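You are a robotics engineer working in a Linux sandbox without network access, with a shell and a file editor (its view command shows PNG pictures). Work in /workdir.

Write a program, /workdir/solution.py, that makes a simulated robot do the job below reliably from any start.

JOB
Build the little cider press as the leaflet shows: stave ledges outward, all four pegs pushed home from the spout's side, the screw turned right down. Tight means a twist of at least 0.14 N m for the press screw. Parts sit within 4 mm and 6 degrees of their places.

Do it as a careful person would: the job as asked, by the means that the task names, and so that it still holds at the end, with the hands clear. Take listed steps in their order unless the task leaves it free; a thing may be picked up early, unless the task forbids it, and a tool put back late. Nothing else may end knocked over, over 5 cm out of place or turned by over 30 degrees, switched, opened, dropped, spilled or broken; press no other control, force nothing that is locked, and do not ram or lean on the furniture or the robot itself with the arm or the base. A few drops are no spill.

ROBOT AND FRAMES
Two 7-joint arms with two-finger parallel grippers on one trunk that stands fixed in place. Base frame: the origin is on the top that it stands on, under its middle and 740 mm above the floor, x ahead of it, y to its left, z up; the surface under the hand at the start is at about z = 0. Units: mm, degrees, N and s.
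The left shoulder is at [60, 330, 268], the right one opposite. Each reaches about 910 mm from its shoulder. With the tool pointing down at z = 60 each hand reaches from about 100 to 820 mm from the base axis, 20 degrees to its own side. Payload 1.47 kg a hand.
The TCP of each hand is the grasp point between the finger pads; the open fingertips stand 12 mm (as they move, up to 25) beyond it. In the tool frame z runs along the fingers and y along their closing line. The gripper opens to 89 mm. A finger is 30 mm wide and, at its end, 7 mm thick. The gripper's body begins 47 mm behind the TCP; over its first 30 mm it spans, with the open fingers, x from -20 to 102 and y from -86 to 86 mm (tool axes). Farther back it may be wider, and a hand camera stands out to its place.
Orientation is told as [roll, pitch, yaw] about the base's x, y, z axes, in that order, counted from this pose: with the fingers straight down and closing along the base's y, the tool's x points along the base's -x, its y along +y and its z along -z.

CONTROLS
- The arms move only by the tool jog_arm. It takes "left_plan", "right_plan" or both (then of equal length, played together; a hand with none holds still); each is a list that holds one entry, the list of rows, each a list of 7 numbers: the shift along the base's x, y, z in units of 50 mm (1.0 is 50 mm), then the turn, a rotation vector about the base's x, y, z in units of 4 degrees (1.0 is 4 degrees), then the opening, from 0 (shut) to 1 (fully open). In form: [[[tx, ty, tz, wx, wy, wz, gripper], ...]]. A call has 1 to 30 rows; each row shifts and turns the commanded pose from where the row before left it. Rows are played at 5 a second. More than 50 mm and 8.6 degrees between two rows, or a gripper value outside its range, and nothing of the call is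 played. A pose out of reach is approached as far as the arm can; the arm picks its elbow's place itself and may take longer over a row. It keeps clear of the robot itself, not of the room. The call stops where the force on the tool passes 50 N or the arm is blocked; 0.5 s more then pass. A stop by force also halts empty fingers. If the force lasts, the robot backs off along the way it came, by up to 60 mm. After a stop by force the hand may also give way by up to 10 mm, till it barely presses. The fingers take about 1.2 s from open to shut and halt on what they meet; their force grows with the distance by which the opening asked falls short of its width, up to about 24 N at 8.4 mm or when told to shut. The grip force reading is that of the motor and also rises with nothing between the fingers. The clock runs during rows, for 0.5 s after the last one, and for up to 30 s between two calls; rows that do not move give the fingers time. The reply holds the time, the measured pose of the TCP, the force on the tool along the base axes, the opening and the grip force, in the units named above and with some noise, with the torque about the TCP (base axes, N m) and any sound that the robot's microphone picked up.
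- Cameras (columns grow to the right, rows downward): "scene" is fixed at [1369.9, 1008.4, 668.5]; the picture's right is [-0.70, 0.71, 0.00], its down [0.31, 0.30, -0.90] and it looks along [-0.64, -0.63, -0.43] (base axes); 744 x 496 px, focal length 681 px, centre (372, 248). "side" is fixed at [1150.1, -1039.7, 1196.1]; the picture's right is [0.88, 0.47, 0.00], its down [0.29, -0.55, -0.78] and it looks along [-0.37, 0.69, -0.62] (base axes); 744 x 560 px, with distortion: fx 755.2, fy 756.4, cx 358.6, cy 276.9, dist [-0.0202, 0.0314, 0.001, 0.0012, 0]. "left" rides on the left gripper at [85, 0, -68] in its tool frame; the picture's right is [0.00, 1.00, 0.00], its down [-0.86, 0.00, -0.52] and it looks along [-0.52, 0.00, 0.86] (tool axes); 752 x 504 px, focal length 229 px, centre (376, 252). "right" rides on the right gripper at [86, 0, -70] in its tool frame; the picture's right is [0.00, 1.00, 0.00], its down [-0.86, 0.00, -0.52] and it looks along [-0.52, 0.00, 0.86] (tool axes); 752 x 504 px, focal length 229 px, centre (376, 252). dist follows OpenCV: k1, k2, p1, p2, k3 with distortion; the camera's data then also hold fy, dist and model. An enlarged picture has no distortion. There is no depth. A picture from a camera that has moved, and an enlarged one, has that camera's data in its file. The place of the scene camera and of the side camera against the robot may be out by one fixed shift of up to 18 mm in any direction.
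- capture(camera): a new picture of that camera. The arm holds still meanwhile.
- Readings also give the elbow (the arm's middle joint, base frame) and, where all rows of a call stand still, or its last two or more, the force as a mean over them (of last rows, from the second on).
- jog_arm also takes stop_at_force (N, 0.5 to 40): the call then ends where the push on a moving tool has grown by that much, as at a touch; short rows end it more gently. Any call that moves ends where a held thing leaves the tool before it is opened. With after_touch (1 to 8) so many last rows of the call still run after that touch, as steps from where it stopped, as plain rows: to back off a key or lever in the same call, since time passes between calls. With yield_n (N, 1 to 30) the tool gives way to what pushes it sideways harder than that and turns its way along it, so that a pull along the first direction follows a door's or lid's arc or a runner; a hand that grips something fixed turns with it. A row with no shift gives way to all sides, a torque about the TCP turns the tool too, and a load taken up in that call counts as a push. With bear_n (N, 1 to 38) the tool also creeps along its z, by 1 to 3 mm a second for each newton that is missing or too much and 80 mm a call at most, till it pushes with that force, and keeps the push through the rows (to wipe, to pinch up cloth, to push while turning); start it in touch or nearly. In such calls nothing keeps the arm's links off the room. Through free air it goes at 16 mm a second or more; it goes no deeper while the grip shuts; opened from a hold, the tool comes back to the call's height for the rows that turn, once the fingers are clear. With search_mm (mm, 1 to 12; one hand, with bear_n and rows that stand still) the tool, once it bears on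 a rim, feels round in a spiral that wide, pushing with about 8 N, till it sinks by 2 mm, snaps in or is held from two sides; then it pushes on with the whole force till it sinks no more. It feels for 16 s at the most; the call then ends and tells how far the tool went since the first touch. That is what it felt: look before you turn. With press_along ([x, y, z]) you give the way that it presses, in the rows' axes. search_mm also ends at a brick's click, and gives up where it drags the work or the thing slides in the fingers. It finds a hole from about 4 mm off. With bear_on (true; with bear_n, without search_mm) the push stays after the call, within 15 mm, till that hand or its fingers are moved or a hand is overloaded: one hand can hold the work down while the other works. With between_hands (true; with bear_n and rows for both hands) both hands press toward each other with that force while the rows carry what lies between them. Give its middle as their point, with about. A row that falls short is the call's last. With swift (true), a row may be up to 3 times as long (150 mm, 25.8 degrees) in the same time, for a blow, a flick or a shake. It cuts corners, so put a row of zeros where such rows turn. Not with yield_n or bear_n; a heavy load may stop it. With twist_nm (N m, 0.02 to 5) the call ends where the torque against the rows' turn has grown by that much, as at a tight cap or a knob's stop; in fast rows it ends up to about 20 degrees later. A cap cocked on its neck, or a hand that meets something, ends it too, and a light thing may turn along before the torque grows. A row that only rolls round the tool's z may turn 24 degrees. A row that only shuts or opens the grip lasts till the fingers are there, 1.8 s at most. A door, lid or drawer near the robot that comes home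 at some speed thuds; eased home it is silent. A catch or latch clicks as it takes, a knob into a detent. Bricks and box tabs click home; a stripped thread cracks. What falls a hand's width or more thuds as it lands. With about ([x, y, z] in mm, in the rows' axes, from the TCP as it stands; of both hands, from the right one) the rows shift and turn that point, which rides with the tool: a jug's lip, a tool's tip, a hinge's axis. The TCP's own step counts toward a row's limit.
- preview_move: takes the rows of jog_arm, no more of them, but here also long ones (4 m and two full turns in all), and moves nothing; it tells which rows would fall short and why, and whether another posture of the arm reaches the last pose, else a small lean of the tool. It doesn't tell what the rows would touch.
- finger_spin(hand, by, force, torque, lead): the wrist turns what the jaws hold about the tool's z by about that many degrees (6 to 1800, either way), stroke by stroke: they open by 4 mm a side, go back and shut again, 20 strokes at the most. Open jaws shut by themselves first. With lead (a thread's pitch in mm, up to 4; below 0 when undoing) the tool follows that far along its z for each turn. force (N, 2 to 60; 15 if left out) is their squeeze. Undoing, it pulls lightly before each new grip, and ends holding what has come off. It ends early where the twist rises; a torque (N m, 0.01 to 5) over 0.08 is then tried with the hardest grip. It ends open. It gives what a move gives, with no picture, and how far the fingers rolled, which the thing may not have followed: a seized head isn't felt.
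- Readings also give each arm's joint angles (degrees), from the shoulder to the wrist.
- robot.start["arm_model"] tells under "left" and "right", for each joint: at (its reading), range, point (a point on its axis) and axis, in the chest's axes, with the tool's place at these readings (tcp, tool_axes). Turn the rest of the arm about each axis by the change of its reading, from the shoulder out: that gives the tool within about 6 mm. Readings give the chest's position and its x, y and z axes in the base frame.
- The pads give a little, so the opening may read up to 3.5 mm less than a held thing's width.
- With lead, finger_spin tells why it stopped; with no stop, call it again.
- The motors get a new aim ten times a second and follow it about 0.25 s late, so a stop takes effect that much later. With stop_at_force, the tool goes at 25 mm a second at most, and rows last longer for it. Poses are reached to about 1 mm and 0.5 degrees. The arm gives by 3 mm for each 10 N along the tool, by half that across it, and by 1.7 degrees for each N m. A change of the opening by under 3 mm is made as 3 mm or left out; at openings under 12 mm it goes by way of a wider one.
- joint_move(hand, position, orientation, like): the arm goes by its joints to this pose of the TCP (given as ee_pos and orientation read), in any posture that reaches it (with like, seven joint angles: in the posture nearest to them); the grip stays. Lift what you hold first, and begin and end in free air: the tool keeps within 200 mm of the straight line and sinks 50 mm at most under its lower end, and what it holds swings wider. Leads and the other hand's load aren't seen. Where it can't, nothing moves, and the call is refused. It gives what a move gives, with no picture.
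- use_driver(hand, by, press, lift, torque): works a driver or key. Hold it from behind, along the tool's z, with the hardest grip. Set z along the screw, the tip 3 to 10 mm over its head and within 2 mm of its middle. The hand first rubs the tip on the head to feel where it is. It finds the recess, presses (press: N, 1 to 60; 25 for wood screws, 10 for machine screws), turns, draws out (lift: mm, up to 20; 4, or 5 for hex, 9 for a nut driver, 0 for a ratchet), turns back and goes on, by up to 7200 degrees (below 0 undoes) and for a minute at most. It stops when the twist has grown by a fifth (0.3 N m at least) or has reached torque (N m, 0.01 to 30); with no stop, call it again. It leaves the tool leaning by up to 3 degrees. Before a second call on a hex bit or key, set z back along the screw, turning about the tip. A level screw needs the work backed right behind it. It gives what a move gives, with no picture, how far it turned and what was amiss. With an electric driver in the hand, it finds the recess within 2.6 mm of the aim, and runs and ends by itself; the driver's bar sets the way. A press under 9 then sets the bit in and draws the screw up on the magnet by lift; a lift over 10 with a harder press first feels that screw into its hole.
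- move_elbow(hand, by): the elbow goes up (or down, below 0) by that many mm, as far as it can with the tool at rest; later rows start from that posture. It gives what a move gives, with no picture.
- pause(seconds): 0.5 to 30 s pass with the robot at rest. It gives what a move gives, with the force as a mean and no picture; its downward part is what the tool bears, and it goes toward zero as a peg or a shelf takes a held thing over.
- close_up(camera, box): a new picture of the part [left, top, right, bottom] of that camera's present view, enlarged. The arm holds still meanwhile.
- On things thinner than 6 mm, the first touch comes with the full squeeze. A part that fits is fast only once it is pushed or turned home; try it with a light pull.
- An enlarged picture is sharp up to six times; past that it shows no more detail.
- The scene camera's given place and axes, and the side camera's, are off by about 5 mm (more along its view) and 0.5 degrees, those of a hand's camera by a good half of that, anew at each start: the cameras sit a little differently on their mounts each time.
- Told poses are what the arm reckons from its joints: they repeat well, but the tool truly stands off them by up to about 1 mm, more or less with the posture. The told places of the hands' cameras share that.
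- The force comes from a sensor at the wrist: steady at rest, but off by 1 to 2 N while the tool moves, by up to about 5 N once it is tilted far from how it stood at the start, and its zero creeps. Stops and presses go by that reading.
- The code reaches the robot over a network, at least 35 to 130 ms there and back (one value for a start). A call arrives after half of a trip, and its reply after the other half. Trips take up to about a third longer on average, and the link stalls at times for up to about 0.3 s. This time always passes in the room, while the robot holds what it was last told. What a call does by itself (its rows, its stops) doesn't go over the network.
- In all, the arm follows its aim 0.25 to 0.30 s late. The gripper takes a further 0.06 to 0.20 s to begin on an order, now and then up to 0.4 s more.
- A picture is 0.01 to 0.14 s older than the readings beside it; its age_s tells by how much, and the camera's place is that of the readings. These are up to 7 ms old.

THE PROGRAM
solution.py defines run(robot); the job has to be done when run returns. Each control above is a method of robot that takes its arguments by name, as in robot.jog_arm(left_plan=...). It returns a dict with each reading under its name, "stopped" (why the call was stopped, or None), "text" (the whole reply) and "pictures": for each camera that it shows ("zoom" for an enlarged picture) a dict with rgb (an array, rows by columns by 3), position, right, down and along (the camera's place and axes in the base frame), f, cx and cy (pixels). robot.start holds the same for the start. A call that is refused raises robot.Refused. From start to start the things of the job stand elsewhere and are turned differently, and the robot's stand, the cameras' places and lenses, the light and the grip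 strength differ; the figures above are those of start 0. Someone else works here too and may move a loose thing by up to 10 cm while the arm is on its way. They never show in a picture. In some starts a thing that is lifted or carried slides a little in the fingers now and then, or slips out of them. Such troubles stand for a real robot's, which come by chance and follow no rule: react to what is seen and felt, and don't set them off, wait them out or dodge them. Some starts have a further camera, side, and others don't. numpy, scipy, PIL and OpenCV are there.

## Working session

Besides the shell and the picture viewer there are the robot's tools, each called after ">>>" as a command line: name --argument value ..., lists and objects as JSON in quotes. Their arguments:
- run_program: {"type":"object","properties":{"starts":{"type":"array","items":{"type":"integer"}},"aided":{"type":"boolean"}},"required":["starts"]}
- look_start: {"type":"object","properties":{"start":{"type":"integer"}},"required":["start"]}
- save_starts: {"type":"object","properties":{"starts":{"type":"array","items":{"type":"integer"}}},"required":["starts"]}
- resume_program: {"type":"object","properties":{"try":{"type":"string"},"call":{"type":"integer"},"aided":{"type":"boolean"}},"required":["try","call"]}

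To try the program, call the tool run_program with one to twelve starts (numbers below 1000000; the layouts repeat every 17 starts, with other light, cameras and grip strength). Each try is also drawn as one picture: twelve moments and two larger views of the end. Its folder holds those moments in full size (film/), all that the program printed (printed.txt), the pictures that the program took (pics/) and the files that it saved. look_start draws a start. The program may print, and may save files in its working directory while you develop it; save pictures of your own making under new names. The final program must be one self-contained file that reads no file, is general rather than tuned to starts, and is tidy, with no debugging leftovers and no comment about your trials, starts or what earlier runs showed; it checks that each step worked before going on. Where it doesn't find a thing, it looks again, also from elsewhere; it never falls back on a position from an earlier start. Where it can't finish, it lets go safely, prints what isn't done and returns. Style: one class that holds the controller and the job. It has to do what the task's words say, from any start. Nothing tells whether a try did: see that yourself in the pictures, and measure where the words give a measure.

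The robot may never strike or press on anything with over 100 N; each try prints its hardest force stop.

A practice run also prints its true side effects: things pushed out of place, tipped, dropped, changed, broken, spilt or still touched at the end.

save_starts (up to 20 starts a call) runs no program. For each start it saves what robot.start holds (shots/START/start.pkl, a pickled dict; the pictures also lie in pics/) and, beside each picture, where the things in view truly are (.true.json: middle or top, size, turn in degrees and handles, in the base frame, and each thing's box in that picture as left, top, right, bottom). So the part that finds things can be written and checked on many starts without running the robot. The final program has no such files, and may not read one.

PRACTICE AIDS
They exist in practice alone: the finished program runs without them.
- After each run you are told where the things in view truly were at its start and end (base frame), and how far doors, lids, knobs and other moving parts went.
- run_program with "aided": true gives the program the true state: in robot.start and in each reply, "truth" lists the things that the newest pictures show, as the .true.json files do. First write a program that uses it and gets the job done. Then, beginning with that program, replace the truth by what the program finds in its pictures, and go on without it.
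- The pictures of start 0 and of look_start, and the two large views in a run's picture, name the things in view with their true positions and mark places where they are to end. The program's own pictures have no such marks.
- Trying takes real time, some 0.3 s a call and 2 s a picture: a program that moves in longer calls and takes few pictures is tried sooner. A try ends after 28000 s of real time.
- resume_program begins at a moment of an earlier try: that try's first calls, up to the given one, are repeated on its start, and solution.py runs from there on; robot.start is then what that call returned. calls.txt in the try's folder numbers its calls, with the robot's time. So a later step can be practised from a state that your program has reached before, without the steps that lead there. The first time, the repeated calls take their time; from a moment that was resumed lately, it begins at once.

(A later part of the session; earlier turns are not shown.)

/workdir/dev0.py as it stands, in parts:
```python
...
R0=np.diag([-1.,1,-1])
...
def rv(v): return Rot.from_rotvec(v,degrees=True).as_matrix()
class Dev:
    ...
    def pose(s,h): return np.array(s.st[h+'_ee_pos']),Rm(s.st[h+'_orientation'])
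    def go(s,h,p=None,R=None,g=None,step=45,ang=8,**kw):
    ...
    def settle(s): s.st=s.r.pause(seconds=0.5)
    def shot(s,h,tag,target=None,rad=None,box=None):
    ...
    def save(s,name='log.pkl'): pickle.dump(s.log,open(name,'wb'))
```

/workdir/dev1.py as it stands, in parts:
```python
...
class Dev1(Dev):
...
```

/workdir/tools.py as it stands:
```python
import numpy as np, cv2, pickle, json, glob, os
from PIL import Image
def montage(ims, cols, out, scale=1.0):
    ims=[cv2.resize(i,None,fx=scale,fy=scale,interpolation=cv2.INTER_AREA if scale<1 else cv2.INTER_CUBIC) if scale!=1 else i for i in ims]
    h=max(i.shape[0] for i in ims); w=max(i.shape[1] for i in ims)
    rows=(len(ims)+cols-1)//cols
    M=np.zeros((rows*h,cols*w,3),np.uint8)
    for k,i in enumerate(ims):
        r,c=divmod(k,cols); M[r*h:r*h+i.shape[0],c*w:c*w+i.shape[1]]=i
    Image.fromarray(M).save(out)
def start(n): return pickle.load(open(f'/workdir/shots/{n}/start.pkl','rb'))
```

```bash
cd /workdir; cat m_bed.py m4.py m3.py m5.py m6.py; ls shots/0 shots/0/pics; ls runs; python -c "
import json;print(json.dumps(json.load(open('shots/4/pics/000_scene.true.json')))[:3000])"
```

```text
from tools import *; from vis0 import *
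L=pickle.load(open('runs/004_start16/log.pkl','rb'))
V=[View(l) for l in L]
Z=np.array([0,0,1.])
def bed(R=86,Ri=82,zt=72,Rd=70,zd=68,r0=45,r1=57,sw=14.5,bl=145,bw=22,zb=48,z0=10,mx=118,ml=14.5,mw=9,zh=30,rh=5,sp=107,sx=12,zs=62,fx0=45,fx1=80,fy=80,fy1=80,zf=10):
    s=Shape()
    s.hull(box(-bl,bl,-bw,bw,z0,zb))
    s.hull(lathe([(R-1,zb+3),(R-1,zd-2)]),edges=False)
    s.loop(lathe([(R,zt)],96),Z); s.loop(lathe([(Ri,zt)],96),Z); s.loop(lathe([(Rd,zd)],96),Z)
    for k in range(10): s.loop(rect(r0,r1,-sw,sw,zd)@rv([0,0,36*k]).T,Z)
    for g in(-1,1):
        s.loop(rect(g*mx-ml,g*mx+ml,-mw,mw,zb),Z)
        for q in (-1,1): s.loop(lathe([(rh,q*bw)],16,1)+[g*mx,0,zh],np.array([0,q,0.]))
        s.hull(box(g*fx0,g*fx1,-fy,fy1,0,zf))
        s.edge(np.array([g*sx,-sp,zs]),np.array([g*sx,-R,zs]),Z,Z)
    return s.done()
if __name__=='__main__':
    m=np.array([0.5,1.5,3.,.17,.07,.05])
    for v in V[:52]: v.set(m)
    print('slot',tri((V[7],(1131-752,48)),(V[3],(977-752,688-504))),tri((V[6],(160,263)),(V[8],(161,1271-1008))),tri((V[6],(130,237)),(V[8],(130,1250-1008))))
    T=frame([493,216,0],rv([0,0,2]))
    montage([draw(V[i],[(bed(),T)]) for i in(6,8,2,12)],2,'tmp/m1.png')
from m3 import *
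def upright(a=17.6,b=14.6,z0=28,z1=174,ta=14,tb=8,ua=14,ub=8,H=202,ch=3,cz=6,cb=2,h0=13,h1=189,rh=5):
    s=Shape(2.5)
    s.hull(box(-a,a,-b,b,z0,z1)); s.hull(box(-ta,ta,-tb,tb,0,z0))
    s.hull(np.r_[box(-ua,ua,-ub,ub,z1,H-cz),rect(-ua+ch,ua-ch,-ub+cb,ub-cb,H)])
    for q in(-1,1):
        s.loop(lathe([(rh,q*tb)],16,1)+[0,0,h0],np.array([0,q,0.])); s.loop(lathe([(rh,q*ub)],16,1)+[0,0,h1],np.array([0,q,0.]))
    return s.done()
if __name__=='__main__':
    own=[.05,.05,.05,.01,.01,.01]; out=[]
    for T in (frame([429,350,0],rv([0,0,82])),frame([321,382,0],rv([0,0,-62]))):
        par=defaults(upright)
        par,T=measure(upright,par,T,V[40:52],[],dof=(0,1,2,5),sigs=(1.5,1,.7,.5))
        par,T=measure(upright,par,T,V[40:52],[k for k in par if k!='H'],dof=(0,1,2,5),sigs=(1,.7,.5,.4,.3,.3),prior=1)
        out.append((upright(**par),T))
    ims=[draw(V[i],out[:1])[100:450,150:550] for i in(46,50)]
    par=defaults(beam); par.update(bl=146,bw=23,H=35,zb=45,z1=37)
    T=frame([471.4,620,2],rv([0,0,11.9])@rv([5,0,0]))
    W=[V[i] for i in(20,23,24,27,28,31,32,35,36,39,40)]
    par,T=measure(beam,par,T,W,list(par),prior=3); par,T=measure(beam,par,T,W,list(par),prior=3,sigs=(1.5,1,.6,.4,.3))
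    ims+=[draw(V[i],[(beam(**par),T)])[130:400] for i in(31,35)]
    par=defaults(peg); T=frame([601,437.6,22],rv([0,-90,0]))
    W=[V[i] for i in(21,25,29,33,37)]
    par,T=measure(peg,par,T,W,list(par),prior=2,sigs=(2,1.5,1,.6,.4,.3,.2))
    ims+=[draw(V[21],[(peg(**par),T)])[60:400]]
    par=defaults(plate); T=frame([447,461,10]); W=[V[i] for i in(22,26,30,34,38,45)]
    par,T=measure(plate,par,T,W,[k for k in par if k!='H'],prior=2,dof=(0,1,2),sigs=(2,1.5,1,.6,.4,.3,.2))
    ims+=[draw(V[26],[(plate(**par),T)])[60:420]]
    montage(ims,2,'tmp/m1.png')
from m_bed import *
import inspect
def defaults(f): return {k:v.default for k,v in inspect.signature(f).parameters.items()}
_,_,m=pickle.load(open('tmp/bedfit2.pkl','rb'))
for v in V[:52]: v.set(m)
def upright(a=18,b=15,z0=28,z1=172,ta=13,tb=7.5,ua=13,ub=7.5,H=202,ch=3,cz=5,cb=0.02,h0=14,h1=186,rh=4.7):
    s=Shape(2.5)
    s.hull(box(-a,a,-b,b,z0,z1)); s.hull(box(-ta,ta,-tb,tb,0,z0))
    s.hull(np.r_[box(-ua,ua,-ub,ub,z1,H-cz),rect(-ua+ch,ua-ch,-ub,ub,H)])
    for q in(-1,1):
        s.loop(lathe([(rh,q*tb)],16,1)+[0,0,h0],np.array([0,q,0.])); s.loop(lathe([(rh,q*ub)],16,1)+[0,0,h1],np.array([0,q,0.]))
    return s.done()
def beam(bl=140,bw=22,H=32,mx=118,ml=14.3,mw=8.4,zh=15,rh=4.6,rb=18,rt=13,zb=39,ri=8,z1=34):
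    s=Shape(); s.hull(box(-bl,bl,-bw,bw,0,H)); s.hull(lathe([(rb,H),(rb,z1),(rt,zb)]))
    s.loop(lathe([(ri,zb)],24),Z)
    for g in(-1,1):
        s.loop(rect(g*mx-ml,g*mx+ml,-mw,mw,H),Z)
        for q in (-1,1): s.loop(lathe([(rh,q*bw)],16,1)+[g*mx,0,zh],np.array([0,q,0.]))
    return s.done()
def peg(R=7.5,r=4.2,hl=18,L=55,tl=8,rt=2.5):
    s=Shape(1.5); s.hull(lathe([(R,-hl),(R,0)],24)); s.hull(lathe([(r,0),(r,L-tl),(rt,L)],24)); return s.done()
def plate(R=44,h=12,r=14,H=104,hc=101):
    s=Shape(); s.hull(lathe([(R,0),(R,h)],48)); s.hull(lathe([(r,h),(r,H)])); s.loop(lathe([(r,hc)]),Z); return s.done()
if __name__=='__main__':
    print('beam',[tri((V[31],a),(V[35],b)).round(1) for a,b in[((104,1323-1008),(871-752,1315-1008)),((131,1396-1008),(902-752,1366-1008)),((688,1211-1008),(1426-752,1238-1008)),((685,1296-1008),(1416-752,1300-1008)),((393,1315-1008),(1141-752,1321-1008))]])
    print('peg',[tri((V[21],a),(V[25],b)).round(1) for a,b in[((1079-752,109),(325,634-504)),((1087-752,365),(336,862-504))]])
    U=upright(); T1=frame([429,350,0],rv([0,0,82]));T2=frame([321,382,0],rv([0,0,-62]))
    montage([draw(V[i],[(U,T1),(U,T2),(plate(),frame([447,461,10]))]) for i in(40,45,46,47)],2,'tmp/m1.png')
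from tools import *; from vis0 import *
from m_bed import bed,Z
import inspect
def defaults(f): return {k:v.default for k,v in inspect.signature(f).parameters.items()}
L=pickle.load(open('runs/005_start16/log.pkl','rb')); V=[View(l) for l in L]
bp,BT,_=pickle.load(open('tmp/bedfit2.pkl','rb')); BT=frame([493.6,226.9,0],rv([0,0,2.5]))
def ext(prof,w): return np.array([[x,y,z] for x,z in prof for y in(-w,w)],float)
def stave(t=5.5,w=13.3,zl=80,t2=2.5,zc=91,t3=-2,H=96,fc=1.5,fz=3):
    s=Shape(2); s.hull(ext([(-t+fc,0),(t-fc,0),(t,fz),(t,zl),(-t,zl),(-t,fz)],w)); s.hull(ext([(-t,zl),(t2,zl),(t2,zc),(t3,H),(-t,H)],w)); return s.done()
def hoop(R=59,Ri=55,h=16,l=82,lw=4,lh=16,zi=0.):
    s=Shape(3); s.hull(lathe([(R,0),(R,h)],64),solid=False); s.rows=[r for r in s.rows if r[2]>.1]
    s.loop(lathe([(Ri,h)],64),Z)
    for g in(-1,1): s.hull(box(-lw,lw,g*R,g*l,0,lh))
    return s.done()
def screw(rh=12,h0=-22,c=2,rb=5.5,zb=-11,lb=34,rk=8,lk=44,ck=3,rk2=4.5,rt=6.5,zt=-58):
    s=Shape(2); s.hull(lathe([(rh,h0),(rh,-c),(rh-c,0)]))
    for g in(-1,1):
        s.hull(lathe([(rb,g*rh),(rb,g*lb)],24,0)+[0,0,zb]); s.hull(lathe([(rk,g*lb),(rk,g*(lk-ck)),(rk2,g*lk)],24,0)+[0,0,zb])
    s.hull(lathe([(rt,zt),(rt,h0)],24))
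    return s.done()
if __name__=='__main__':
    m=np.zeros(6); W=[V[i] for i in(4,9,14,19,24)]
    for s_ in ((4,3,2,1.5,1),(1,.7,.5,.3)):
        _,T=measure(lambda:bed(**bp),{},BT,W,[],mount=m,dof=(),sigs=s_)
    for v in V[:33]: v.set(m)
    par=defaults(stave); T=frame([542.7,-232,10],rv([0,0,.6])); W=[V[i] for i in(3,8,13,18,23,30)]
    par,T=measure(stave,par,T,W,[],dof=(0,1,2,5),sigs=(2,1.5,1))
    par,T=measure(stave,par,T,W,['t','w','zl','t2','zc','t3'],dof=(0,1,2,5),sigs=(1.5,1,.7,.5,.3,.3),prior=1)
    ims=[draw(V[i],[(stave(**par),T)])[100:400,150:600] for i in(13,23)]
    par=defaults(hoop); T=frame([434,-188,10],rv([0,0,91])); W=[V[i] for i in(1,6,11,16,21)]
    par,T=measure(hoop,par,T,W,['R','Ri','l','lw','lh'],dof=(0,1,2,5),sigs=(2,1.5,1,.7,.5,.3),prior=1)
    ims+=[draw(V[i],[(hoop(**par),T)])[80:420,150:600] for i in(11,)]
    par=defaults(screw); T=frame([430,-65,105],rv([0,0,91]))
    ims+=[draw(V[i],[(screw(**par),T)])[60:400,150:600] for i in(2,7,17)]
    montage(ims,3,'tmp/m1.png'); pickle.dump(m,open('tmp/m_right16.pkl','wb'))
from m5 import *
m=pickle.load(open('tmp/m_right16.pkl','rb'))
for v in V[:33]: v.set(m)
c=tri((V[2],(297+150,607-340+60)),(V[17],(1040-900+150,615-340+60))); print(c)
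par=defaults(screw); T=frame(c,rv([0,0,91])); W=[V[i] for i in(2,7,12,17,22)]
par,T=measure(screw,par,T,W,list(par),sigs=(2,1.5,1,.7,.5,.3,.3),prior=1)
ims=[draw(V[i],[(screw(**par),T)])[60:460,150:600] for i in(7,12)]
# fingers, in the tool frame
def tip(g): return 55*np.cos(np.arcsin((g/2-9)/55))-29.9
def fingers(g=50,w=15,t=7,l1=12,dz=0,t2=13,w2=10,l2=35,pl=37,pt=2):
    s=Shape(1.5); z=tip(g)+dz
    for q in(-1,1):
        s.hull(box(-w,w,q*g/2,q*(g/2+t),z-pl,z)); s.hull(box(-w2,w2,q*(g/2+t),q*(g/2+t2),z-l2,z-l1))
    return s.done()
for i in (25,26,28,30):
    v=V[i]; im=draw(v,[(fingers(v.l['gap']),frame(v.l['p'],v.l['R']))]); im=(255*(im/255.)**.55).astype(np.uint8)
    ims.append({25:im[60:300,20:300],26:im[60:300,110:390],28:im[30:270,240:520],30:im[220:460,200:480]}[i]); ims[-1]=cv2.resize(ims[-1],None,fx=1.6,fy=1.6,interpolation=cv2.INTER_CUBIC)
montage(ims,3,'tmp/m1.png')
shots/0:
pics
start.pkl

shots/0/pics:
000_left.json
000_left.png
000_left.true.json
000_right.json
000_right.png
000_right.true.json
000_scene.json
000_scene.png
000_scene.true.json
000_side.json
000_side.png
000_side.true.json
002_start16
003_start16
004_start16
005_start16
006_start16
007_start16
008_start16
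{"time_s": 0.0, "things": [{"name": "press bed", "centre": [463.0, 197.0, 36.0], "size": [290.0, 193.0, 72.0], "yaw": 85.0, "tilt": 0, "foot_top_z": [0.0, 72.0], "box": [298, 204, 427, 295]}, {"name": "basket stave", "centre": [615.0, -243.0, 58.0], "size": [11.0, 27.0, 96.0], "yaw": -4.0, "tilt": 0, "foot_top_z": [10.0, 106.0], "box": [296, 383, 321, 457]}, {"name": "basket stave", "centre": [619.0, -193.0, 58.0], "size": [11.0, 27.0, 96.0], "yaw": -4.0, "tilt": 0, "foot_top_z": [10.0, 106.0], "box": [323, 358, 345, 429]}, {"name": "basket stave", "centre": [623.0, -143.0, 58.0], "size": [11.0, 27.0, 96.0], "yaw": -4.0, "tilt": 0, "foot_top_z": [10.0, 106.0], "box": [347, 336, 367, 404]}, {"name": "basket stave", "centre": [627.0, -93.0, 58.0], "size": [11.0, 27.0, 96.0], "yaw": -4.0, "tilt": 0, "foot_top_z": [10.0, 106.0], "box": [369, 316, 387, 381]}, {"name": "basket stave", "centre": [631.0, -43.0, 58.0], "size": [11.0, 27.0, 96.0], "yaw": -4.0, "tilt": 0, "foot_top_z": [10.0, 106.0], "box": [389, 298, 406, 361]}, {"name": "basket stave", "centre": [543.0, -237.0, 58.0], "size": [11.0, 27.0, 96.0], "yaw": -4.0, "tilt": 0, "foot_top_z": [10.0, 106.0], "box": [245, 361, 273, 432]}, {"name": "basket stave", "centre": [547.0, -187.0, 58.0], "size": [11.0, 27.0, 96.0], "yaw": -4.0, "tilt": 0, "foot_top_z": [10.0, 106.0], "box": [274, 339, 298, 407]}, {"name": "basket stave", "centre": [551.0, -138.0, 58.0], "size": [11.0, 27.0, 96.0], "yaw": -4.0, "tilt": 0, "foot_top_z": [10.0, 106.0], "box": [299, 318, 321, 384]}, {"name": "basket stave", "centre": [555.0, -88.0, 58.0], "size": [11.0, 27.0, 96.0], "yaw": -4.0, "tilt": 0, "foot_top_z": [10.0, 106.0], "box": [323, 300, 342, 363]}, {"name": "basket stave", "centre": [559.0, -38.0, 58.0], "size": [11.0, 27.0, 96.0], "yaw":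 -4.0, "tilt": 0, "foot_top_z": [10.0, 106.0], "box": [344, 283, 361, 344]}, {"name": "iron hoop", "centre": [426.0, -205.0, 18.0], "size": [118.0, 164.0, 16.0], "yaw": 67.0, "tilt": 0, "foot_top_z": [10.0, 26.0], "box": [156, 346, 250, 419]}, {"name": "pressing plate", "centre": [469.0, 455.0, 62.0], "size": [88.0, 88.0, 104.0], "yaw": 81.0, "tilt": 0, "foot_top_z": [10.0, 114.0], "box": [407, 156, 449, 213]}, {"name": "oak upright", "centre": [313.0, 339.0, 101.0], "size": [36.0, 30.0, 202.0], "yaw": 95.0, "tilt": 0, "foot_top_z": [0.0, 202.0], "box": [323, 119, 346, 210]}, {"name": "oak upright", "centre": [454.0, 524.0, 44.0], "size": [36.0, 30.0, 202.0], "yaw": -53.0, "tilt": 102, "foot_top_z": [4.0, 84.0], "box": [389, 164, 478, 191]}, {"name": "dark peg", "centre": [678.0, 414.0, 6.0], "size": [15.0, 73.0, 15.0], "yaw": 168.0, "tilt": 120, "foot_top_z": [-7.0, 20.0], "box": [505, 229, 531, 244]}]}
```

View /workdir/start0/pics/000_scene.png

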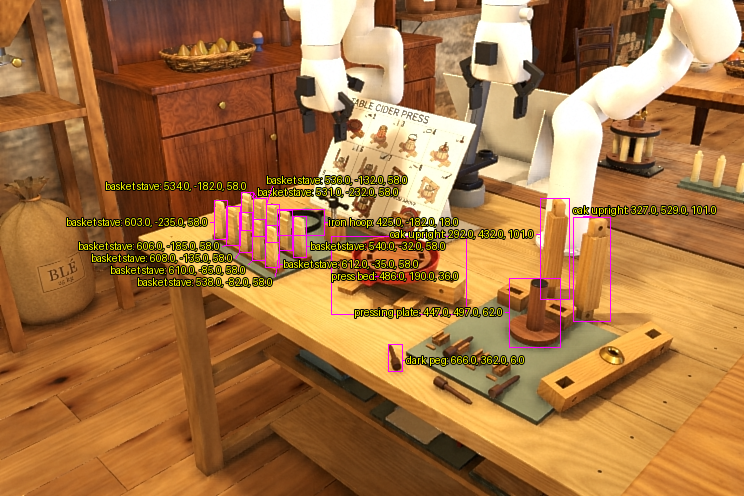

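View /workdir/start0/pics/000_side.png

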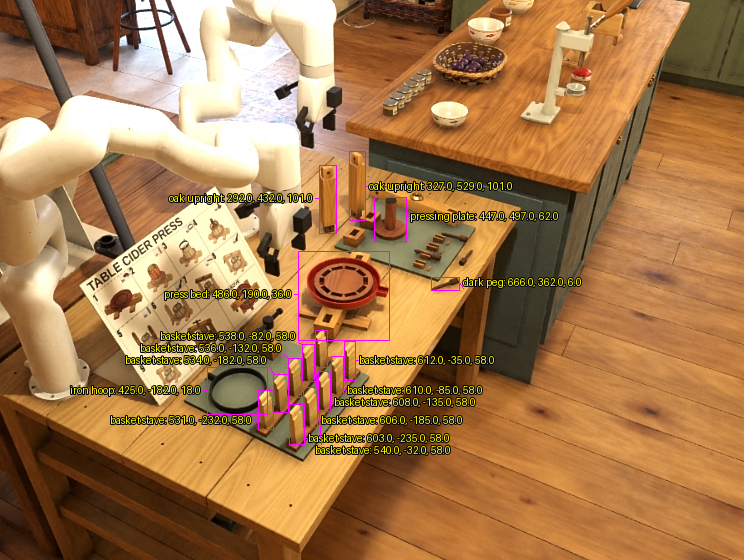

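```bash
cd /workdir; cat > tmp/a.py <<'E'
from tools import *
for n in range(17):
    s=start(n)
    print(n,list(s['pictures']),s['left_ee_pos'],s['right_ee_pos'],s['chest position'],np.round(s['pictures']['scene']['position']), np.round(s['arm_model']['left']['point'][0]),np.round(s['arm_model']['left']['point'][1]))
    T={}
    for f in glob.glob(f'shots/{n}/pics/*.true.json'):
        for t in json.load(open(f))['things']:
            if t['name']!='basket stave': T[(t['name'],tuple(t['centre']))]=t
    for t in T.values(): print('    ',t['name'],t['centre'],t['yaw'],t['tilt'],t['foot_top_z'])
ims=[start(n)['pictures']['left']['rgb'] for n in range(17)]
montage(ims[:9],3,'tmp/m1.png',0.85); montage(ims[9:],3,'tmp/m2.png',0.85)
E
python tmp/a.py 2>&1 || PYTHONPATH=. python tmp/a.py
```

```text
0 ['scene', 'right', 'left', 'side'] [341.1, 312.4, 366.4] [461.5, -27.7, 279.5] [0.0, -0.1, 267.9] [1370. 1008.  668.] [ 60. 330.   0.] [ 60. 330.   0.]
     press bed [486.0, 190.0, 36.0] 101.0 0 [0.0, 72.0]
     iron hoop [425.0, -182.0, 18.0] 88.0 0 [10.0, 26.0]
     pressing plate [447.0, 497.0, 62.0] -97.0 0 [10.0, 114.0]
     oak upright [292.0, 432.0, 101.0] 50.0 0 [0.0, 202.0]
     oak upright [327.0, 529.0, 101.0] 159.0 0 [0.0, 202.0]
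     dark peg [666.0, 362.0, 6.0] -127.0 90 [-4.0, 17.0]
1 ['scene', 'right', 'left', 'side'] [379.6, 375.9, 315.8] [522.0, -561.2, 313.9] [0.2, 0.1, 268.2] [1040.  852.  607.] [ 60. 330.   0.] [ 60. 330.   0.]
     press bed [448.0, 190.0, 36.0] 81.0 0 [0.0, 72.0]
     iron hoop [423.0, -203.0, 18.0] -94.0 0 [10.0, 26.0]
     pressing plate [452.0, 464.0, 62.0] -112.0 0 [10.0, 114.0]
     oak upright [300.0, 421.0, 101.0] 74.0 0 [0.0, 202.0]
     oak upright [297.0, 515.0, 101.0] 150.0 0 [0.0, 202.0]
     dark peg [583.0, 395.0, 22.0] 90.0 0 [14.0, 30.0]
2 ['scene', 'right', 'left', 'side'] [364.0, 285.4, 333.9] [460.5, -44.6, 362.3] [0.0, -0.1, 268.1] [1259. -493.  356.] [ 60. 330.   0.] [ 60. 330.   0.]
     press bed [507.0, 182.0, 36.0] 85.0 0 [0.0, 72.0]
     iron hoop [426.0, -184.0, 18.0] 86.0 0 [10.0, 26.0]
     pressing plate [473.0, 468.0, 62.0] 1.0 0 [10.0, 114.0]
     oak upright [312.0, 432.0, 101.0] 179.0 0 [0.0, 202.0]
     oak upright [311.0, 520.0, 101.0] -130.0 0 [0.0, 202.0]
     dark peg [599.0, 419.0, 22.0] 92.0 0 [14.0, 30.0]
3 ['scene', 'right', 'left', 'side'] [353.5, 300.0, 331.2] [384.4, -77.8, 303.8] [0.1, 0.1, 267.9] [941. 990. 552.] [ 60. 330.   0.] [ 60. 330.   0.]
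     press bed [493.0, 204.0, 36.0] 173.0 0 [0.0, 72.0]
     iron hoop [442.0, -164.0, 18.0] 97.0 0 [10.0, 26.0]
     pressing plate [474.0, 428.0, 62.0] 77.0 0 [10.0, 114.0]
     oak upright [387.0, 408.0, 112.0] 93.0 0 [11.0, 213.0]
     oak upright [285.0, 444.0, 101.0] -134.0 0 [0.0, 202.0]
     dark peg [631.0, 382.0, 15.0] -24.0 160 [-1.0, 31.0]
4 ['scene', 'right', 'left', 'side'] [421.7, 327.8, 279.7] [433.9, -330.1, 279.5] [-0.3, -0.1, 267.9] [ 913. -672.  578.] [ 60. 330.   0.] [ 60. 330.   0.]
     press bed [463.0, 197.0, 36.0] 85.0 0 [0.0, 72.0]
     iron hoop [426.0, -205.0, 18.0] 67.0 0 [10.0, 26.0]
     pressing plate [469.0, 455.0, 62.0] 81.0 0 [10.0, 114.0]
     oak upright [313.0, 339.0, 101.0] 95.0 0 [0.0, 202.0]
     oak upright [454.0, 524.0, 44.0] -53.0 102 [4.0, 84.0]
     dark peg [678.0, 414.0, 6.0] 168.0 120 [-7.0, 20.0]
5 ['scene', 'right', 'left', 'side'] [322.8, 221.7, 376.8] [389.3, -43.3, 300.9] [0.0, -0.1, 268.1] [1169. -919.  586.] [ 60. 330.   0.] [ 60. 330.   0.]
     press bed [465.0, 195.0, 36.0] 85.0 0 [0.0, 72.0]
     iron hoop [429.0, -181.0, 18.0] 84.0 0 [10.0, 26.0]
     pressing plate [480.0, 474.0, 62.0] -17.0 0 [10.0, 114.0]
     oak upright [297.0, 519.0, 101.0] -86.0 0 [0.0, 202.0]
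     oak upright [329.0, 414.0, 101.0] -48.0 0 [0.0, 202.0]
     dark peg [680.0, 399.0, 6.0] -111.0 90 [-4.0, 17.0]
6 ['scene', 'right', 'left', 'side'] [368.7, 279.7, 348.4] [382.2, -81.7, 341.2] [-0.1, 0.2, 268.0] [875. 946. 354.] [ 60. 330.   0.] [ 60. 330.   0.]
     press bed [475.0, 188.0, 36.0] 90.0 0 [0.0, 72.0]
     iron hoop [432.0, -197.0, 18.0] 95.0 0 [10.0, 26.0]
     pressing plate [482.0, 456.0, 62.0] 88.0 0 [10.0, 114.0]
     oak upright [415.0, 367.0, 24.0] -77.0 94 [-2.0, 50.0]
     oak upright [289.0, 389.0, 101.0] 138.0 0 [0.0, 202.0]
     dark peg [579.0, 393.0, 22.0] 88.0 0 [14.0, 30.0]
7 ['scene', 'right', 'left', 'side'] [451.4, 366.9, 288.1] [461.8, -24.9, 343.6] [0.0, 0.0, 268.1] [1105. -908.  695.] [ 60. 330.   0.] [ 60. 330.   0.]
     press bed [445.0, 173.0, 36.0] 90.0 0 [0.0, 72.0]
     iron hoop [433.0, -185.0, 18.0] 85.0 0 [10.0, 26.0]
     pressing plate [474.0, 499.0, 62.0] -18.0 0 [10.0, 114.0]
     oak upright [324.0, 421.0, 101.0] -128.0 0 [0.0, 202.0]
     oak upright [291.0, 531.0, 101.0] -54.0 0 [0.0, 202.0]
     dark peg [679.0, 389.0, 10.0] -87.0 12 [-5.0, 26.0]
8 ['scene', 'right', 'left', 'side'] [383.4, 258.7, 314.7] [462.1, -19.2, 345.5] [-0.0, 0.0, 267.9] [ 808. 1074.  449.] [ 60. 330.   0.] [ 60. 330.   0.]
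     press bed [487.0, 198.0, 36.0] 89.0 0 [0.0, 72.0]
     iron hoop [432.0, -187.0, 18.0] 89.0 0 [10.0, 26.0]
     pressing plate [485.0, 455.0, 62.0] 90.0 0 [10.0, 114.0]
     oak upright [328.0, 560.0, 101.0] 134.0 0 [0.0, 202.0]
     oak upright [439.0, 563.0, 25.0] -113.0 90 [10.0, 40.0]
     dark peg [584.0, 395.0, 22.0] 90.0 0 [14.0, 30.0]
9 ['scene', 'right', 'left', 'side'] [488.8, 430.8, 271.5] [380.1, -91.9, 356.2] [0.1, 0.1, 267.9] [1154. -559.  363.] [ 60. 330.   0.] [ 60. 330.   0.]
     press bed [498.0, 198.0, 36.0] 90.0 0 [0.0, 72.0]
     iron hoop [435.0, -214.0, 18.0] 95.0 0 [10.0, 26.0]
     pressing plate [499.0, 463.0, 62.0] 90.0 0 [10.0, 114.0]
     oak upright [342.0, 384.0, 21.0] -153.0 90 [0.0, 42.0]
     oak upright [303.0, 525.0, 101.0] 101.0 0 [0.0, 202.0]
     dark peg [629.0, 380.0, 15.0] -143.0 152 [-3.0, 33.0]
10 ['scene', 'right', 'left', 'side'] [382.7, 259.4, 328.7] [460.7, -43.5, 359.4] [-0.2, 0.1, 268.1] [1541. -660.  433.] [ 60. 330.   0.] [ 60. 330.   0.]
     press bed [487.0, 182.0, 36.0] 90.0 0 [0.0, 72.0]
     iron hoop [428.0, -179.0, 18.0] 84.0 0 [10.0, 26.0]
     pressing plate [485.0, 455.0, 62.0] 90.0 0 [10.0, 114.0]
     oak upright [320.0, 440.0, 101.0] -152.0 0 [0.0, 202.0]
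     oak upright [314.0, 570.0, 101.0] 144.0 0 [0.0, 202.0]
     dark peg [661.0, 378.0, 13.0] -119.0 16 [-5.0, 30.0]
11 ['scene', 'right', 'left', 'side'] [377.5, 266.4, 313.5] [461.4, -35.1, 353.0] [-0.1, 0.1, 268.0] [1178. -943.  513.] [ 60. 330.   0.] [ 60. 330.   0.]
     press bed [502.0, 182.0, 36.0] 92.0 0 [0.0, 72.0]
     iron hoop [418.0, -181.0, 18.0] 88.0 0 [10.0, 26.0]
     pressing plate [453.0, 406.0, 62.0] -73.0 0 [10.0, 114.0]
     oak upright [304.0, 418.0, 101.0] -31.0 0 [0.0, 202.0]
     oak upright [238.0, 591.0, 18.0] -151.0 90 [0.0, 36.0]
     dark peg [584.0, 395.0, 22.0] 90.0 0 [14.0, 30.0]
12 ['scene', 'right', 'left', 'side'] [413.6, 284.8, 285.1] [527.3, -85.5, 357.3] [0.0, -0.0, 268.0] [ 864. -672.  435.] [ 60. 330.   0.] [ 60. 330.   0.]
     press bed [470.0, 194.0, 36.0] 90.0 0 [0.0, 72.0]
     iron hoop [425.0, -192.0, 18.0] 87.0 0 [10.0, 26.0]
     pressing plate [491.0, 485.0, 62.0] 88.0 0 [10.0, 114.0]
     oak upright [489.0, 539.0, 37.0] 120.0 94 [8.0, 66.0]
     oak upright [330.0, 462.0, 101.0] 39.0 0 [0.0, 202.0]
     dark peg [678.0, 447.0, 11.0] -88.0 13 [-5.0, 27.0]
13 ['scene', 'right', 'left', 'side'] [431.7, 355.3, 280.9] [390.2, -31.7, 285.3] [0.0, -0.0, 268.0] [ 886. -668.  493.] [ 60. 330.   0.] [ 60. 330.   0.]
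     press bed [487.0, 182.0, 36.0] 94.0 0 [0.0, 72.0]
     iron hoop [421.0, -181.0, 18.0] 91.0 0 [10.0, 26.0]
     pressing plate [485.0, 455.0, 62.0] 90.0 0 [10.0, 114.0]
     oak upright [416.0, 313.0, 59.0] -176.0 67 [2.0, 115.0]
     oak upright [325.0, 349.0, 101.0] 128.0 0 [0.0, 202.0]
     dark peg [583.0, 395.0, 22.0] 90.0 0 [14.0, 30.0]
14 ['scene', 'right', 'left', 'side'] [382.5, 260.1, 352.0] [388.0, -52.8, 320.9] [-0.1, 0.0, 268.1] [ 737. -710.  362.] [ 60. 330.   0.] [ 60. 330.   0.]
     press bed [494.0, 176.0, 36.0] 88.0 0 [0.0, 72.0]
     iron hoop [430.0, -188.0, 18.0] 89.0 0 [10.0, 26.0]
     pressing plate [474.0, 481.0, 62.0] -154.0 0 [10.0, 114.0]
     oak upright [285.0, 372.0, 101.0] -14.0 0 [0.0, 202.0]
     oak upright [472.0, 405.0, 28.0] 94.0 90 [10.0, 46.0]
     dark peg [583.0, 395.0, 22.0] 90.0 0 [14.0, 30.0]
15 ['scene', 'right', 'left', 'side'] [367.4, 281.3, 346.5] [462.3, -7.5, 367.7] [-0.1, 0.1, 268.0] [ 982. -648.  449.] [ 60. 330.   0.] [ 60. 330.   0.]
     press bed [486.0, 190.0, 36.0] 90.0 0 [0.0, 72.0]
     iron hoop [420.0, -173.0, 18.0] 92.0 0 [10.0, 26.0]
     pressing plate [474.0, 439.0, 62.0] -163.0 0 [10.0, 114.0]
     oak upright [260.0, 600.0, 16.0] 58.0 91 [0.0, 33.0]
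     oak upright [328.0, 367.0, 21.0] -124.0 90 [0.0, 42.0]
     dark peg [634.0, 396.0, 17.0] -81.0 13 [1.0, 33.0]
16 ['scene', 'right', 'left', 'side'] [345.7, 308.1, 358.2] [460.9, -39.1, 359.1] [-0.0, 0.1, 268.0] [1076. -551.  490.] [ 60. 330.   0.] [ 60. 330.   0.]
     press bed [493.0, 216.0, 36.0] 2.0 0 [0.0, 72.0]
     iron hoop [434.0, -188.0, 18.0] 91.0 0 [10.0, 26.0]
     pressing plate [447.0, 461.0, 62.0] 108.0 0 [10.0, 114.0]
     oak upright [429.0, 350.0, 101.0] 82.0 0 [0.0, 202.0]
     oak upright [321.0, 382.0, 101.0] -62.0 0 [0.0, 202.0]
     dark peg [648.0, 355.0, 6.0] -105.0 120 [-7.0, 20.0]
```

View /workdir/tmp/m1.png

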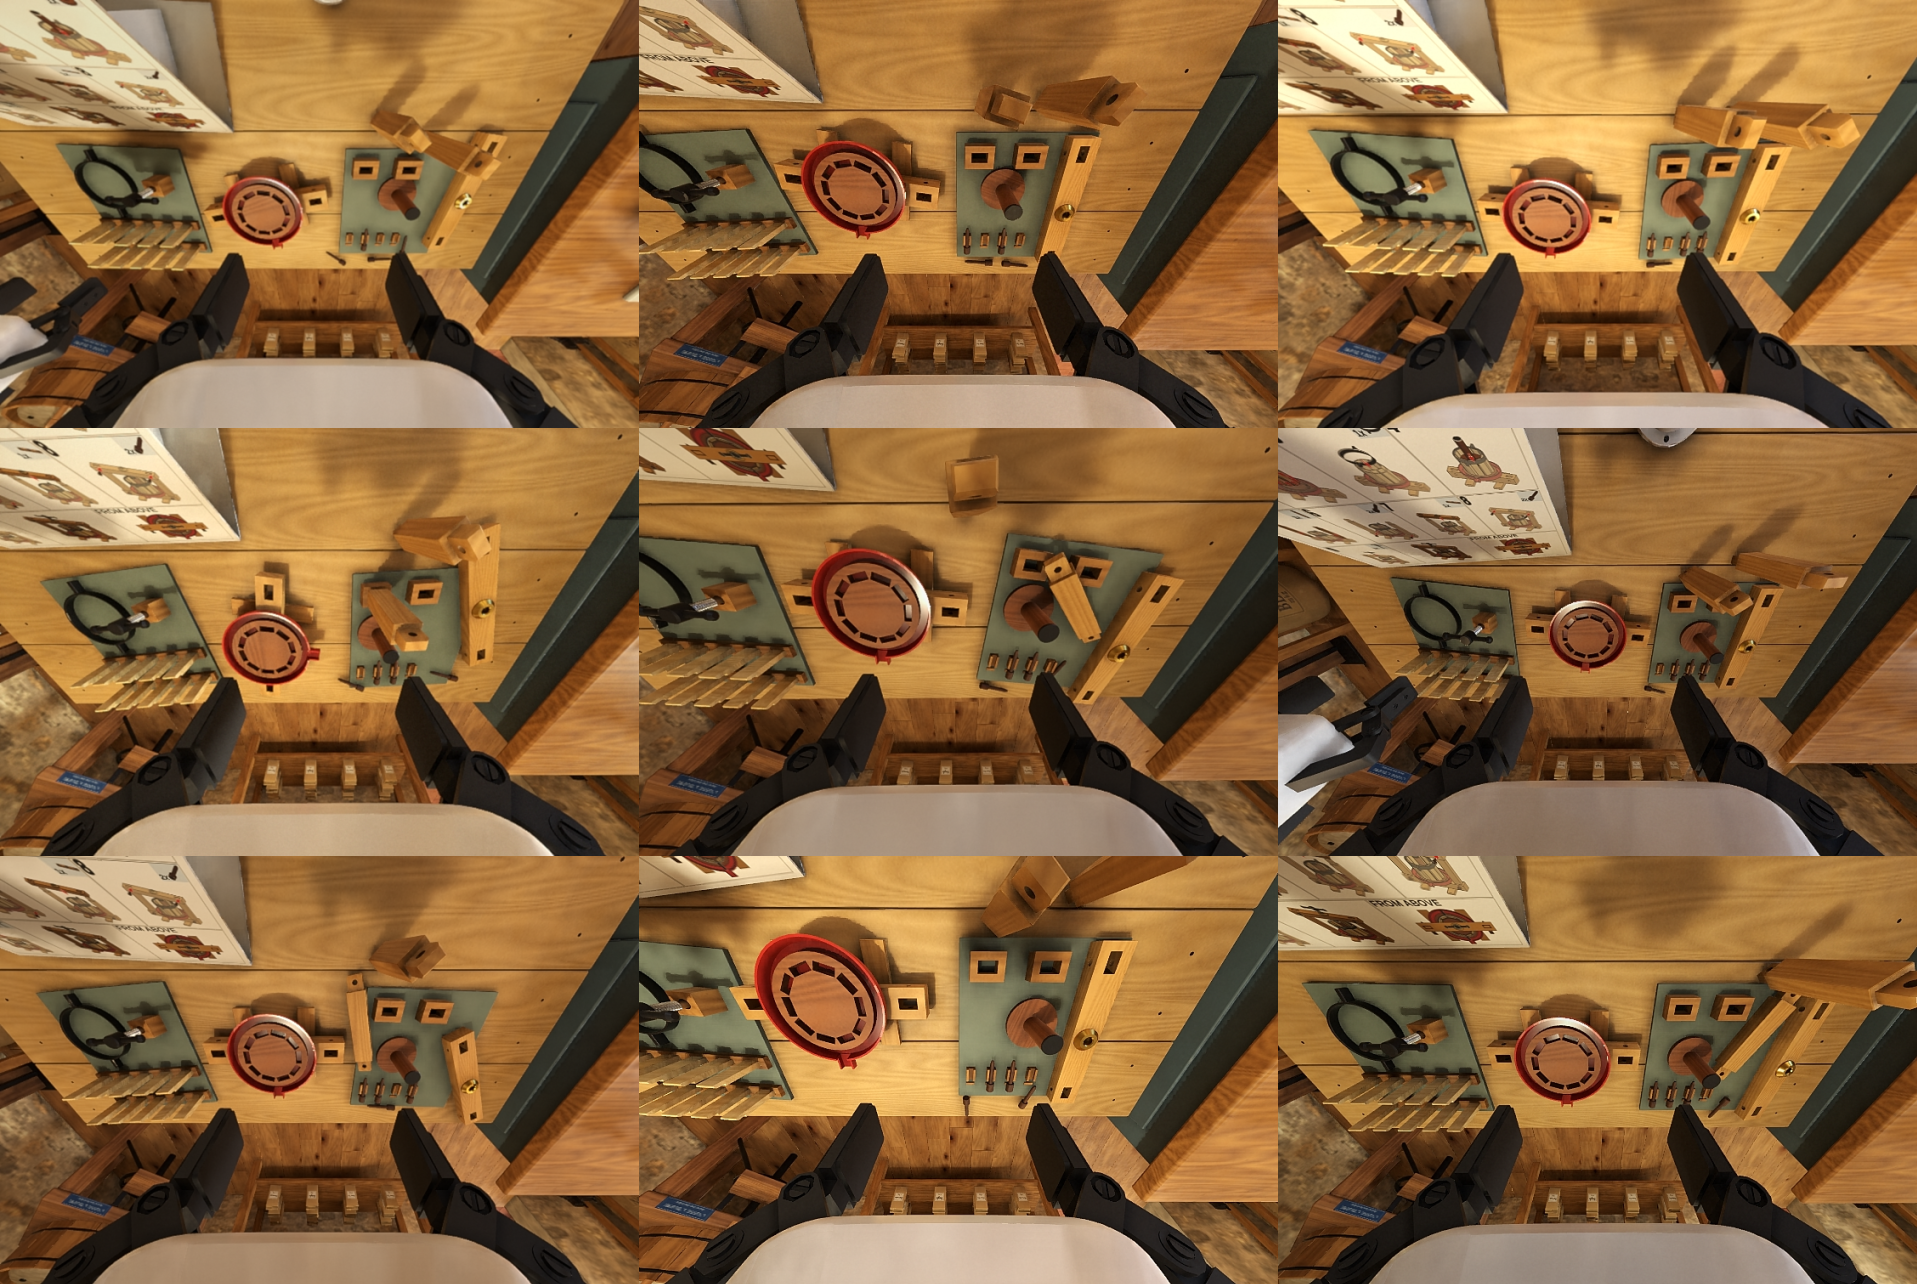

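View /workdir/tmp/m2.png

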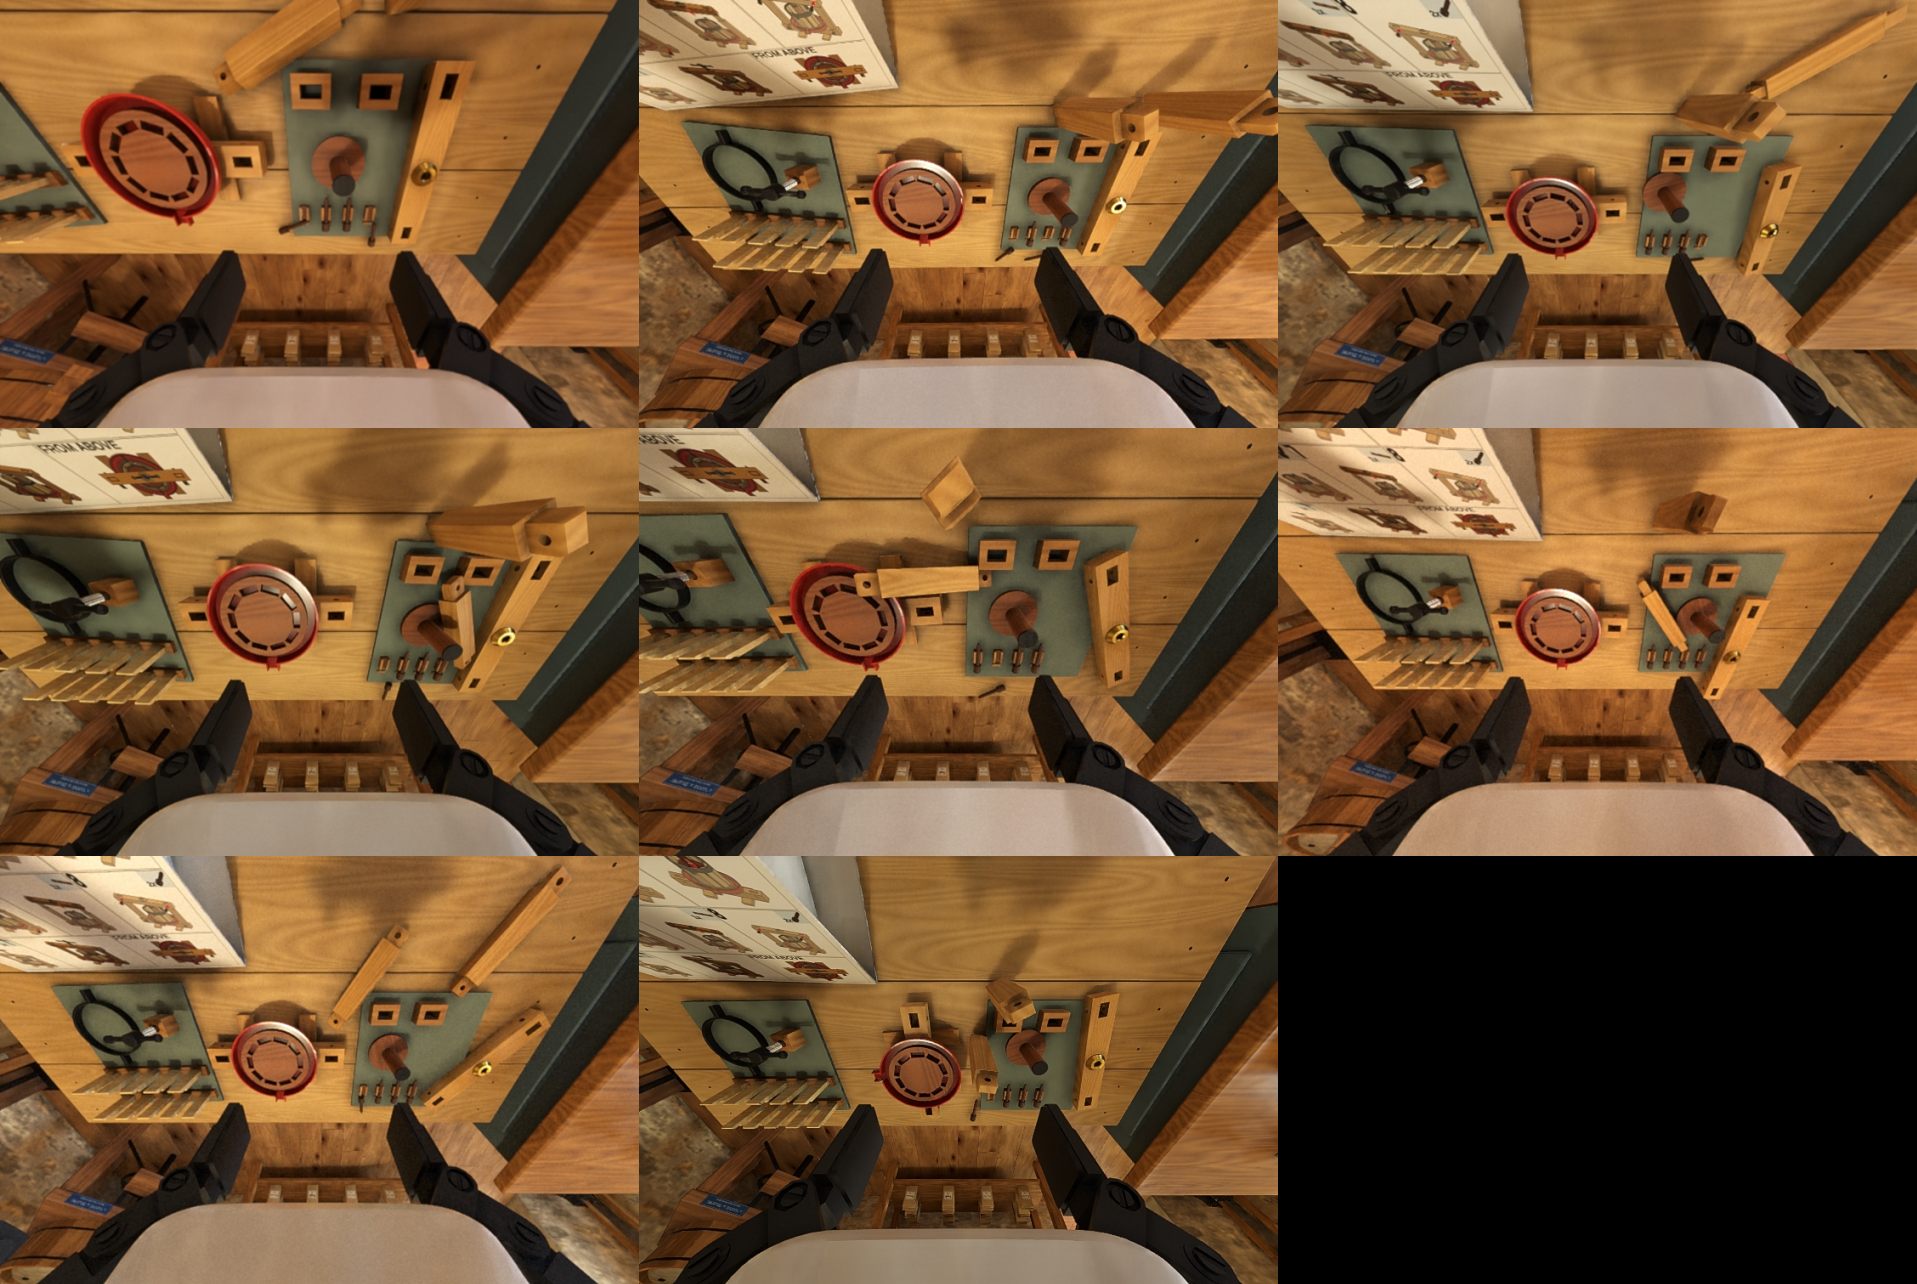

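```bash
cd /workdir; cat > solution.py <<'E'
import sys; sys.path.insert(0,'/workdir')
from dev1 import *
def run(robot):
    d=Dev1(robot)
    import io,contextlib
    def jm(h,p,R):
        with contextlib.redirect_stdout(io.StringIO()) as f: ok=d.jm(h,p,R)
        if not ok: print(h,np.round(p),f.getvalue()[:150])
        return ok
    for h in('left','right'):
        p,R=d.pose(h); d.go(h,[p[0],p[1],max(p[2],350)])
    def cam(c,yaw,tilt=-12):
        R=rv([0,0,yaw])@rv([0,-tilt,0])@R0
        return np.array(c)-R@np.array([86.4,0,-70]),R
    def cross(h,c,yaw,tag,b=30,box=[176,16,576,284]):
        p,R=cam(c,yaw)
        if not jm(h,p,R): return
        d.settle(); d.shot(h,tag,box=box)
        for o in([b,0,0],[0,b,0],[-b,0,0],[0,-b,0]):
            d.go(h,p+o,R); d.settle(); d.shot(h,tag,box=box)
    jm('right',[350,-480,360],rv([0,0,150])@R0)
    cross('left',[340,480,450],180,'near')
    cross('left',[550,480,450],180,'far')
    cross('left',[480,220,450],180,'bed')
    jm('left',[330,520,380],rv([0,0,200])@R0)
    cross('right',[530,-130,430],180,'mat')
    d.settle()
    for l in d.log: l['rgb']=np.ascontiguousarray(l['rgb'])
    d.save()
E
```

```text
(no output)
```

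>>> run_program --starts '[21,30]'

```text
start 21: the program ran to its end; ended at 56 s after 65 calls; force stops 0; side effects: none; picture: runs/009_start21/film.png
truly, at the start (base frame, mm): press bed middle [463.0, 197.0, 36.0], turned 85.0 degrees; basket stave middle [615.0, -243.0, 58.0], turned -4.0 degrees; basket stave middle [619.0, -193.0, 58.0], turned -4.0 degrees; basket stave middle [623.0, -143.0, 58.0], turned -4.0 degrees; basket stave middle [627.0, -93.0, 58.0], turned -4.0 degrees; basket stave middle [631.0, -43.0, 58.0], turned -4.0 degrees; basket stave middle [543.0, -237.0, 58.0], turned -4.0 degrees; basket stave middle [547.0, -187.0, 58.0], turned -4.0 degrees; basket stave middle [551.0, -138.0, 58.0], turned -4.0 degrees; basket stave middle [555.0, -88.0, 58.0], turned -4.0 degrees; basket stave middle [559.0, -38.0, 58.0], turned -4.0 degrees; iron hoop middle [426.0, -205.0, 18.0], turned 67.0 degrees; pressing plate middle [469.0, 455.0, 62.0], turned 81.0 degrees; oak upright middle [313.0, 339.0, 101.0], turned 95.0 degrees; oak upright middle [454.0, 524.0, 44.0], turned -53.0 degrees; dark peg middle [678.0, 414.0, 6.0], turned 168.0 degrees
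truly, at the end (base frame, mm): press bed middle [463.0, 197.0, 36.0], turned 85.0 degrees; basket stave middle [615.0, -243.0, 58.0], turned -4.0 degrees; basket stave middle [619.0, -193.0, 58.0], turned -4.0 degrees; basket stave middle [623.0, -143.0, 58.0], turned -4.0 degrees; basket stave middle [627.0, -93.0, 58.0], turned -4.0 degrees; basket stave middle [631.0, -43.0, 58.0], turned -4.0 degrees; basket stave middle [543.0, -237.0, 58.0], turned -4.0 degrees; basket stave middle [547.0, -187.0, 58.0], turned -4.0 degrees; basket stave middle [551.0, -138.0, 58.0], turned -4.0 degrees; basket stave middle [555.0, -88.0, 58.0], turned -4.0 degrees; basket stave middle [559.0, -38.0, 58.0], turned -4.0 degrees; iron hoop middle [426.0, -205.0, 18.0], turned 67.0 degrees; pressing plate middle [469.0, 455.0, 62.0], turned 81.0 degrees; oak upright middle [313.0, 339.0, 101.0], turned 95.0 degrees; oak upright middle [454.0, 524.0, 44.0], turned -53.0 degrees; dark peg middle [678.0, 414.0, 6.0], turned 168.0 degrees

start 30: the program ran to its end; ended at 58 s after 65 calls; force stops 0; side effects: none; picture: runs/009_start30/film.png
truly, at the start (base frame, mm): press bed middle [487.0, 182.0, 36.0], turned 94.0 degrees; basket stave middle [602.0, -223.0, 58.0], turned 1.0 degrees; basket stave middle [601.0, -173.0, 58.0], turned 1.0 degrees; basket stave middle [600.0, -123.0, 58.0], turned 1.0 degrees; basket stave middle [599.0, -73.0, 58.0], turned 1.0 degrees; basket stave middle [598.0, -23.0, 58.0], turned 1.0 degrees; basket stave middle [530.0, -224.0, 58.0], turned 1.0 degrees; basket stave middle [529.0, -174.0, 58.0], turned 1.0 degrees; basket stave middle [528.0, -124.0, 58.0], turned 1.0 degrees; basket stave middle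 [527.0, -74.0, 58.0], turned 1.0 degrees; basket stave middle [526.0, -24.0, 58.0], turned 1.0 degrees; iron hoop middle [421.0, -181.0, 18.0], turned 91.0 degrees; pressing plate middle [485.0, 455.0, 62.0], turned 90.0 degrees; oak upright middle [416.0, 313.0, 59.0], turned -176.0 degrees; oak upright middle [325.0, 349.0, 101.0], turned 128.0 degrees; dark peg middle [583.0, 395.0, 22.0], turned 90.0 degrees
truly, at the end (base frame, mm): press bed middle [487.0, 182.0, 36.0], turned 94.0 degrees; basket stave middle [602.0, -223.0, 58.0], turned 1.0 degrees; basket stave middle [601.0, -173.0, 58.0], turned 1.0 degrees; basket stave middle [600.0, -123.0, 58.0], turned 1.0 degrees; basket stave middle [599.0, -73.0, 58.0], turned 1.0 degrees; basket stave middle [598.0, -23.0, 58.0], turned 1.0 degrees; basket stave middle [530.0, -224.0, 58.0], turned 1.0 degrees; basket stave middle [529.0, -174.0, 58.0], turned 1.0 degrees; basket stave middle [528.0, -124.0, 58.0], turned 1.0 degrees; basket stave middle [527.0, -74.0, 58.0], turned 1.0 degrees; basket stave middle [526.0, -24.0, 58.0], turned 1.0 degrees; iron hoop middle [421.0, -181.0, 18.0], turned 91.0 degrees; pressing plate middle [485.0, 455.0, 62.0], turned 90.0 degrees; oak upright middle [416.0, 313.0, 59.0], turned -176.0 degrees; oak upright middle [325.0, 349.0, 101.0], turned 128.0 degrees; dark peg middle [583.0, 395.0, 22.0], turned 90.0 degrees
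```

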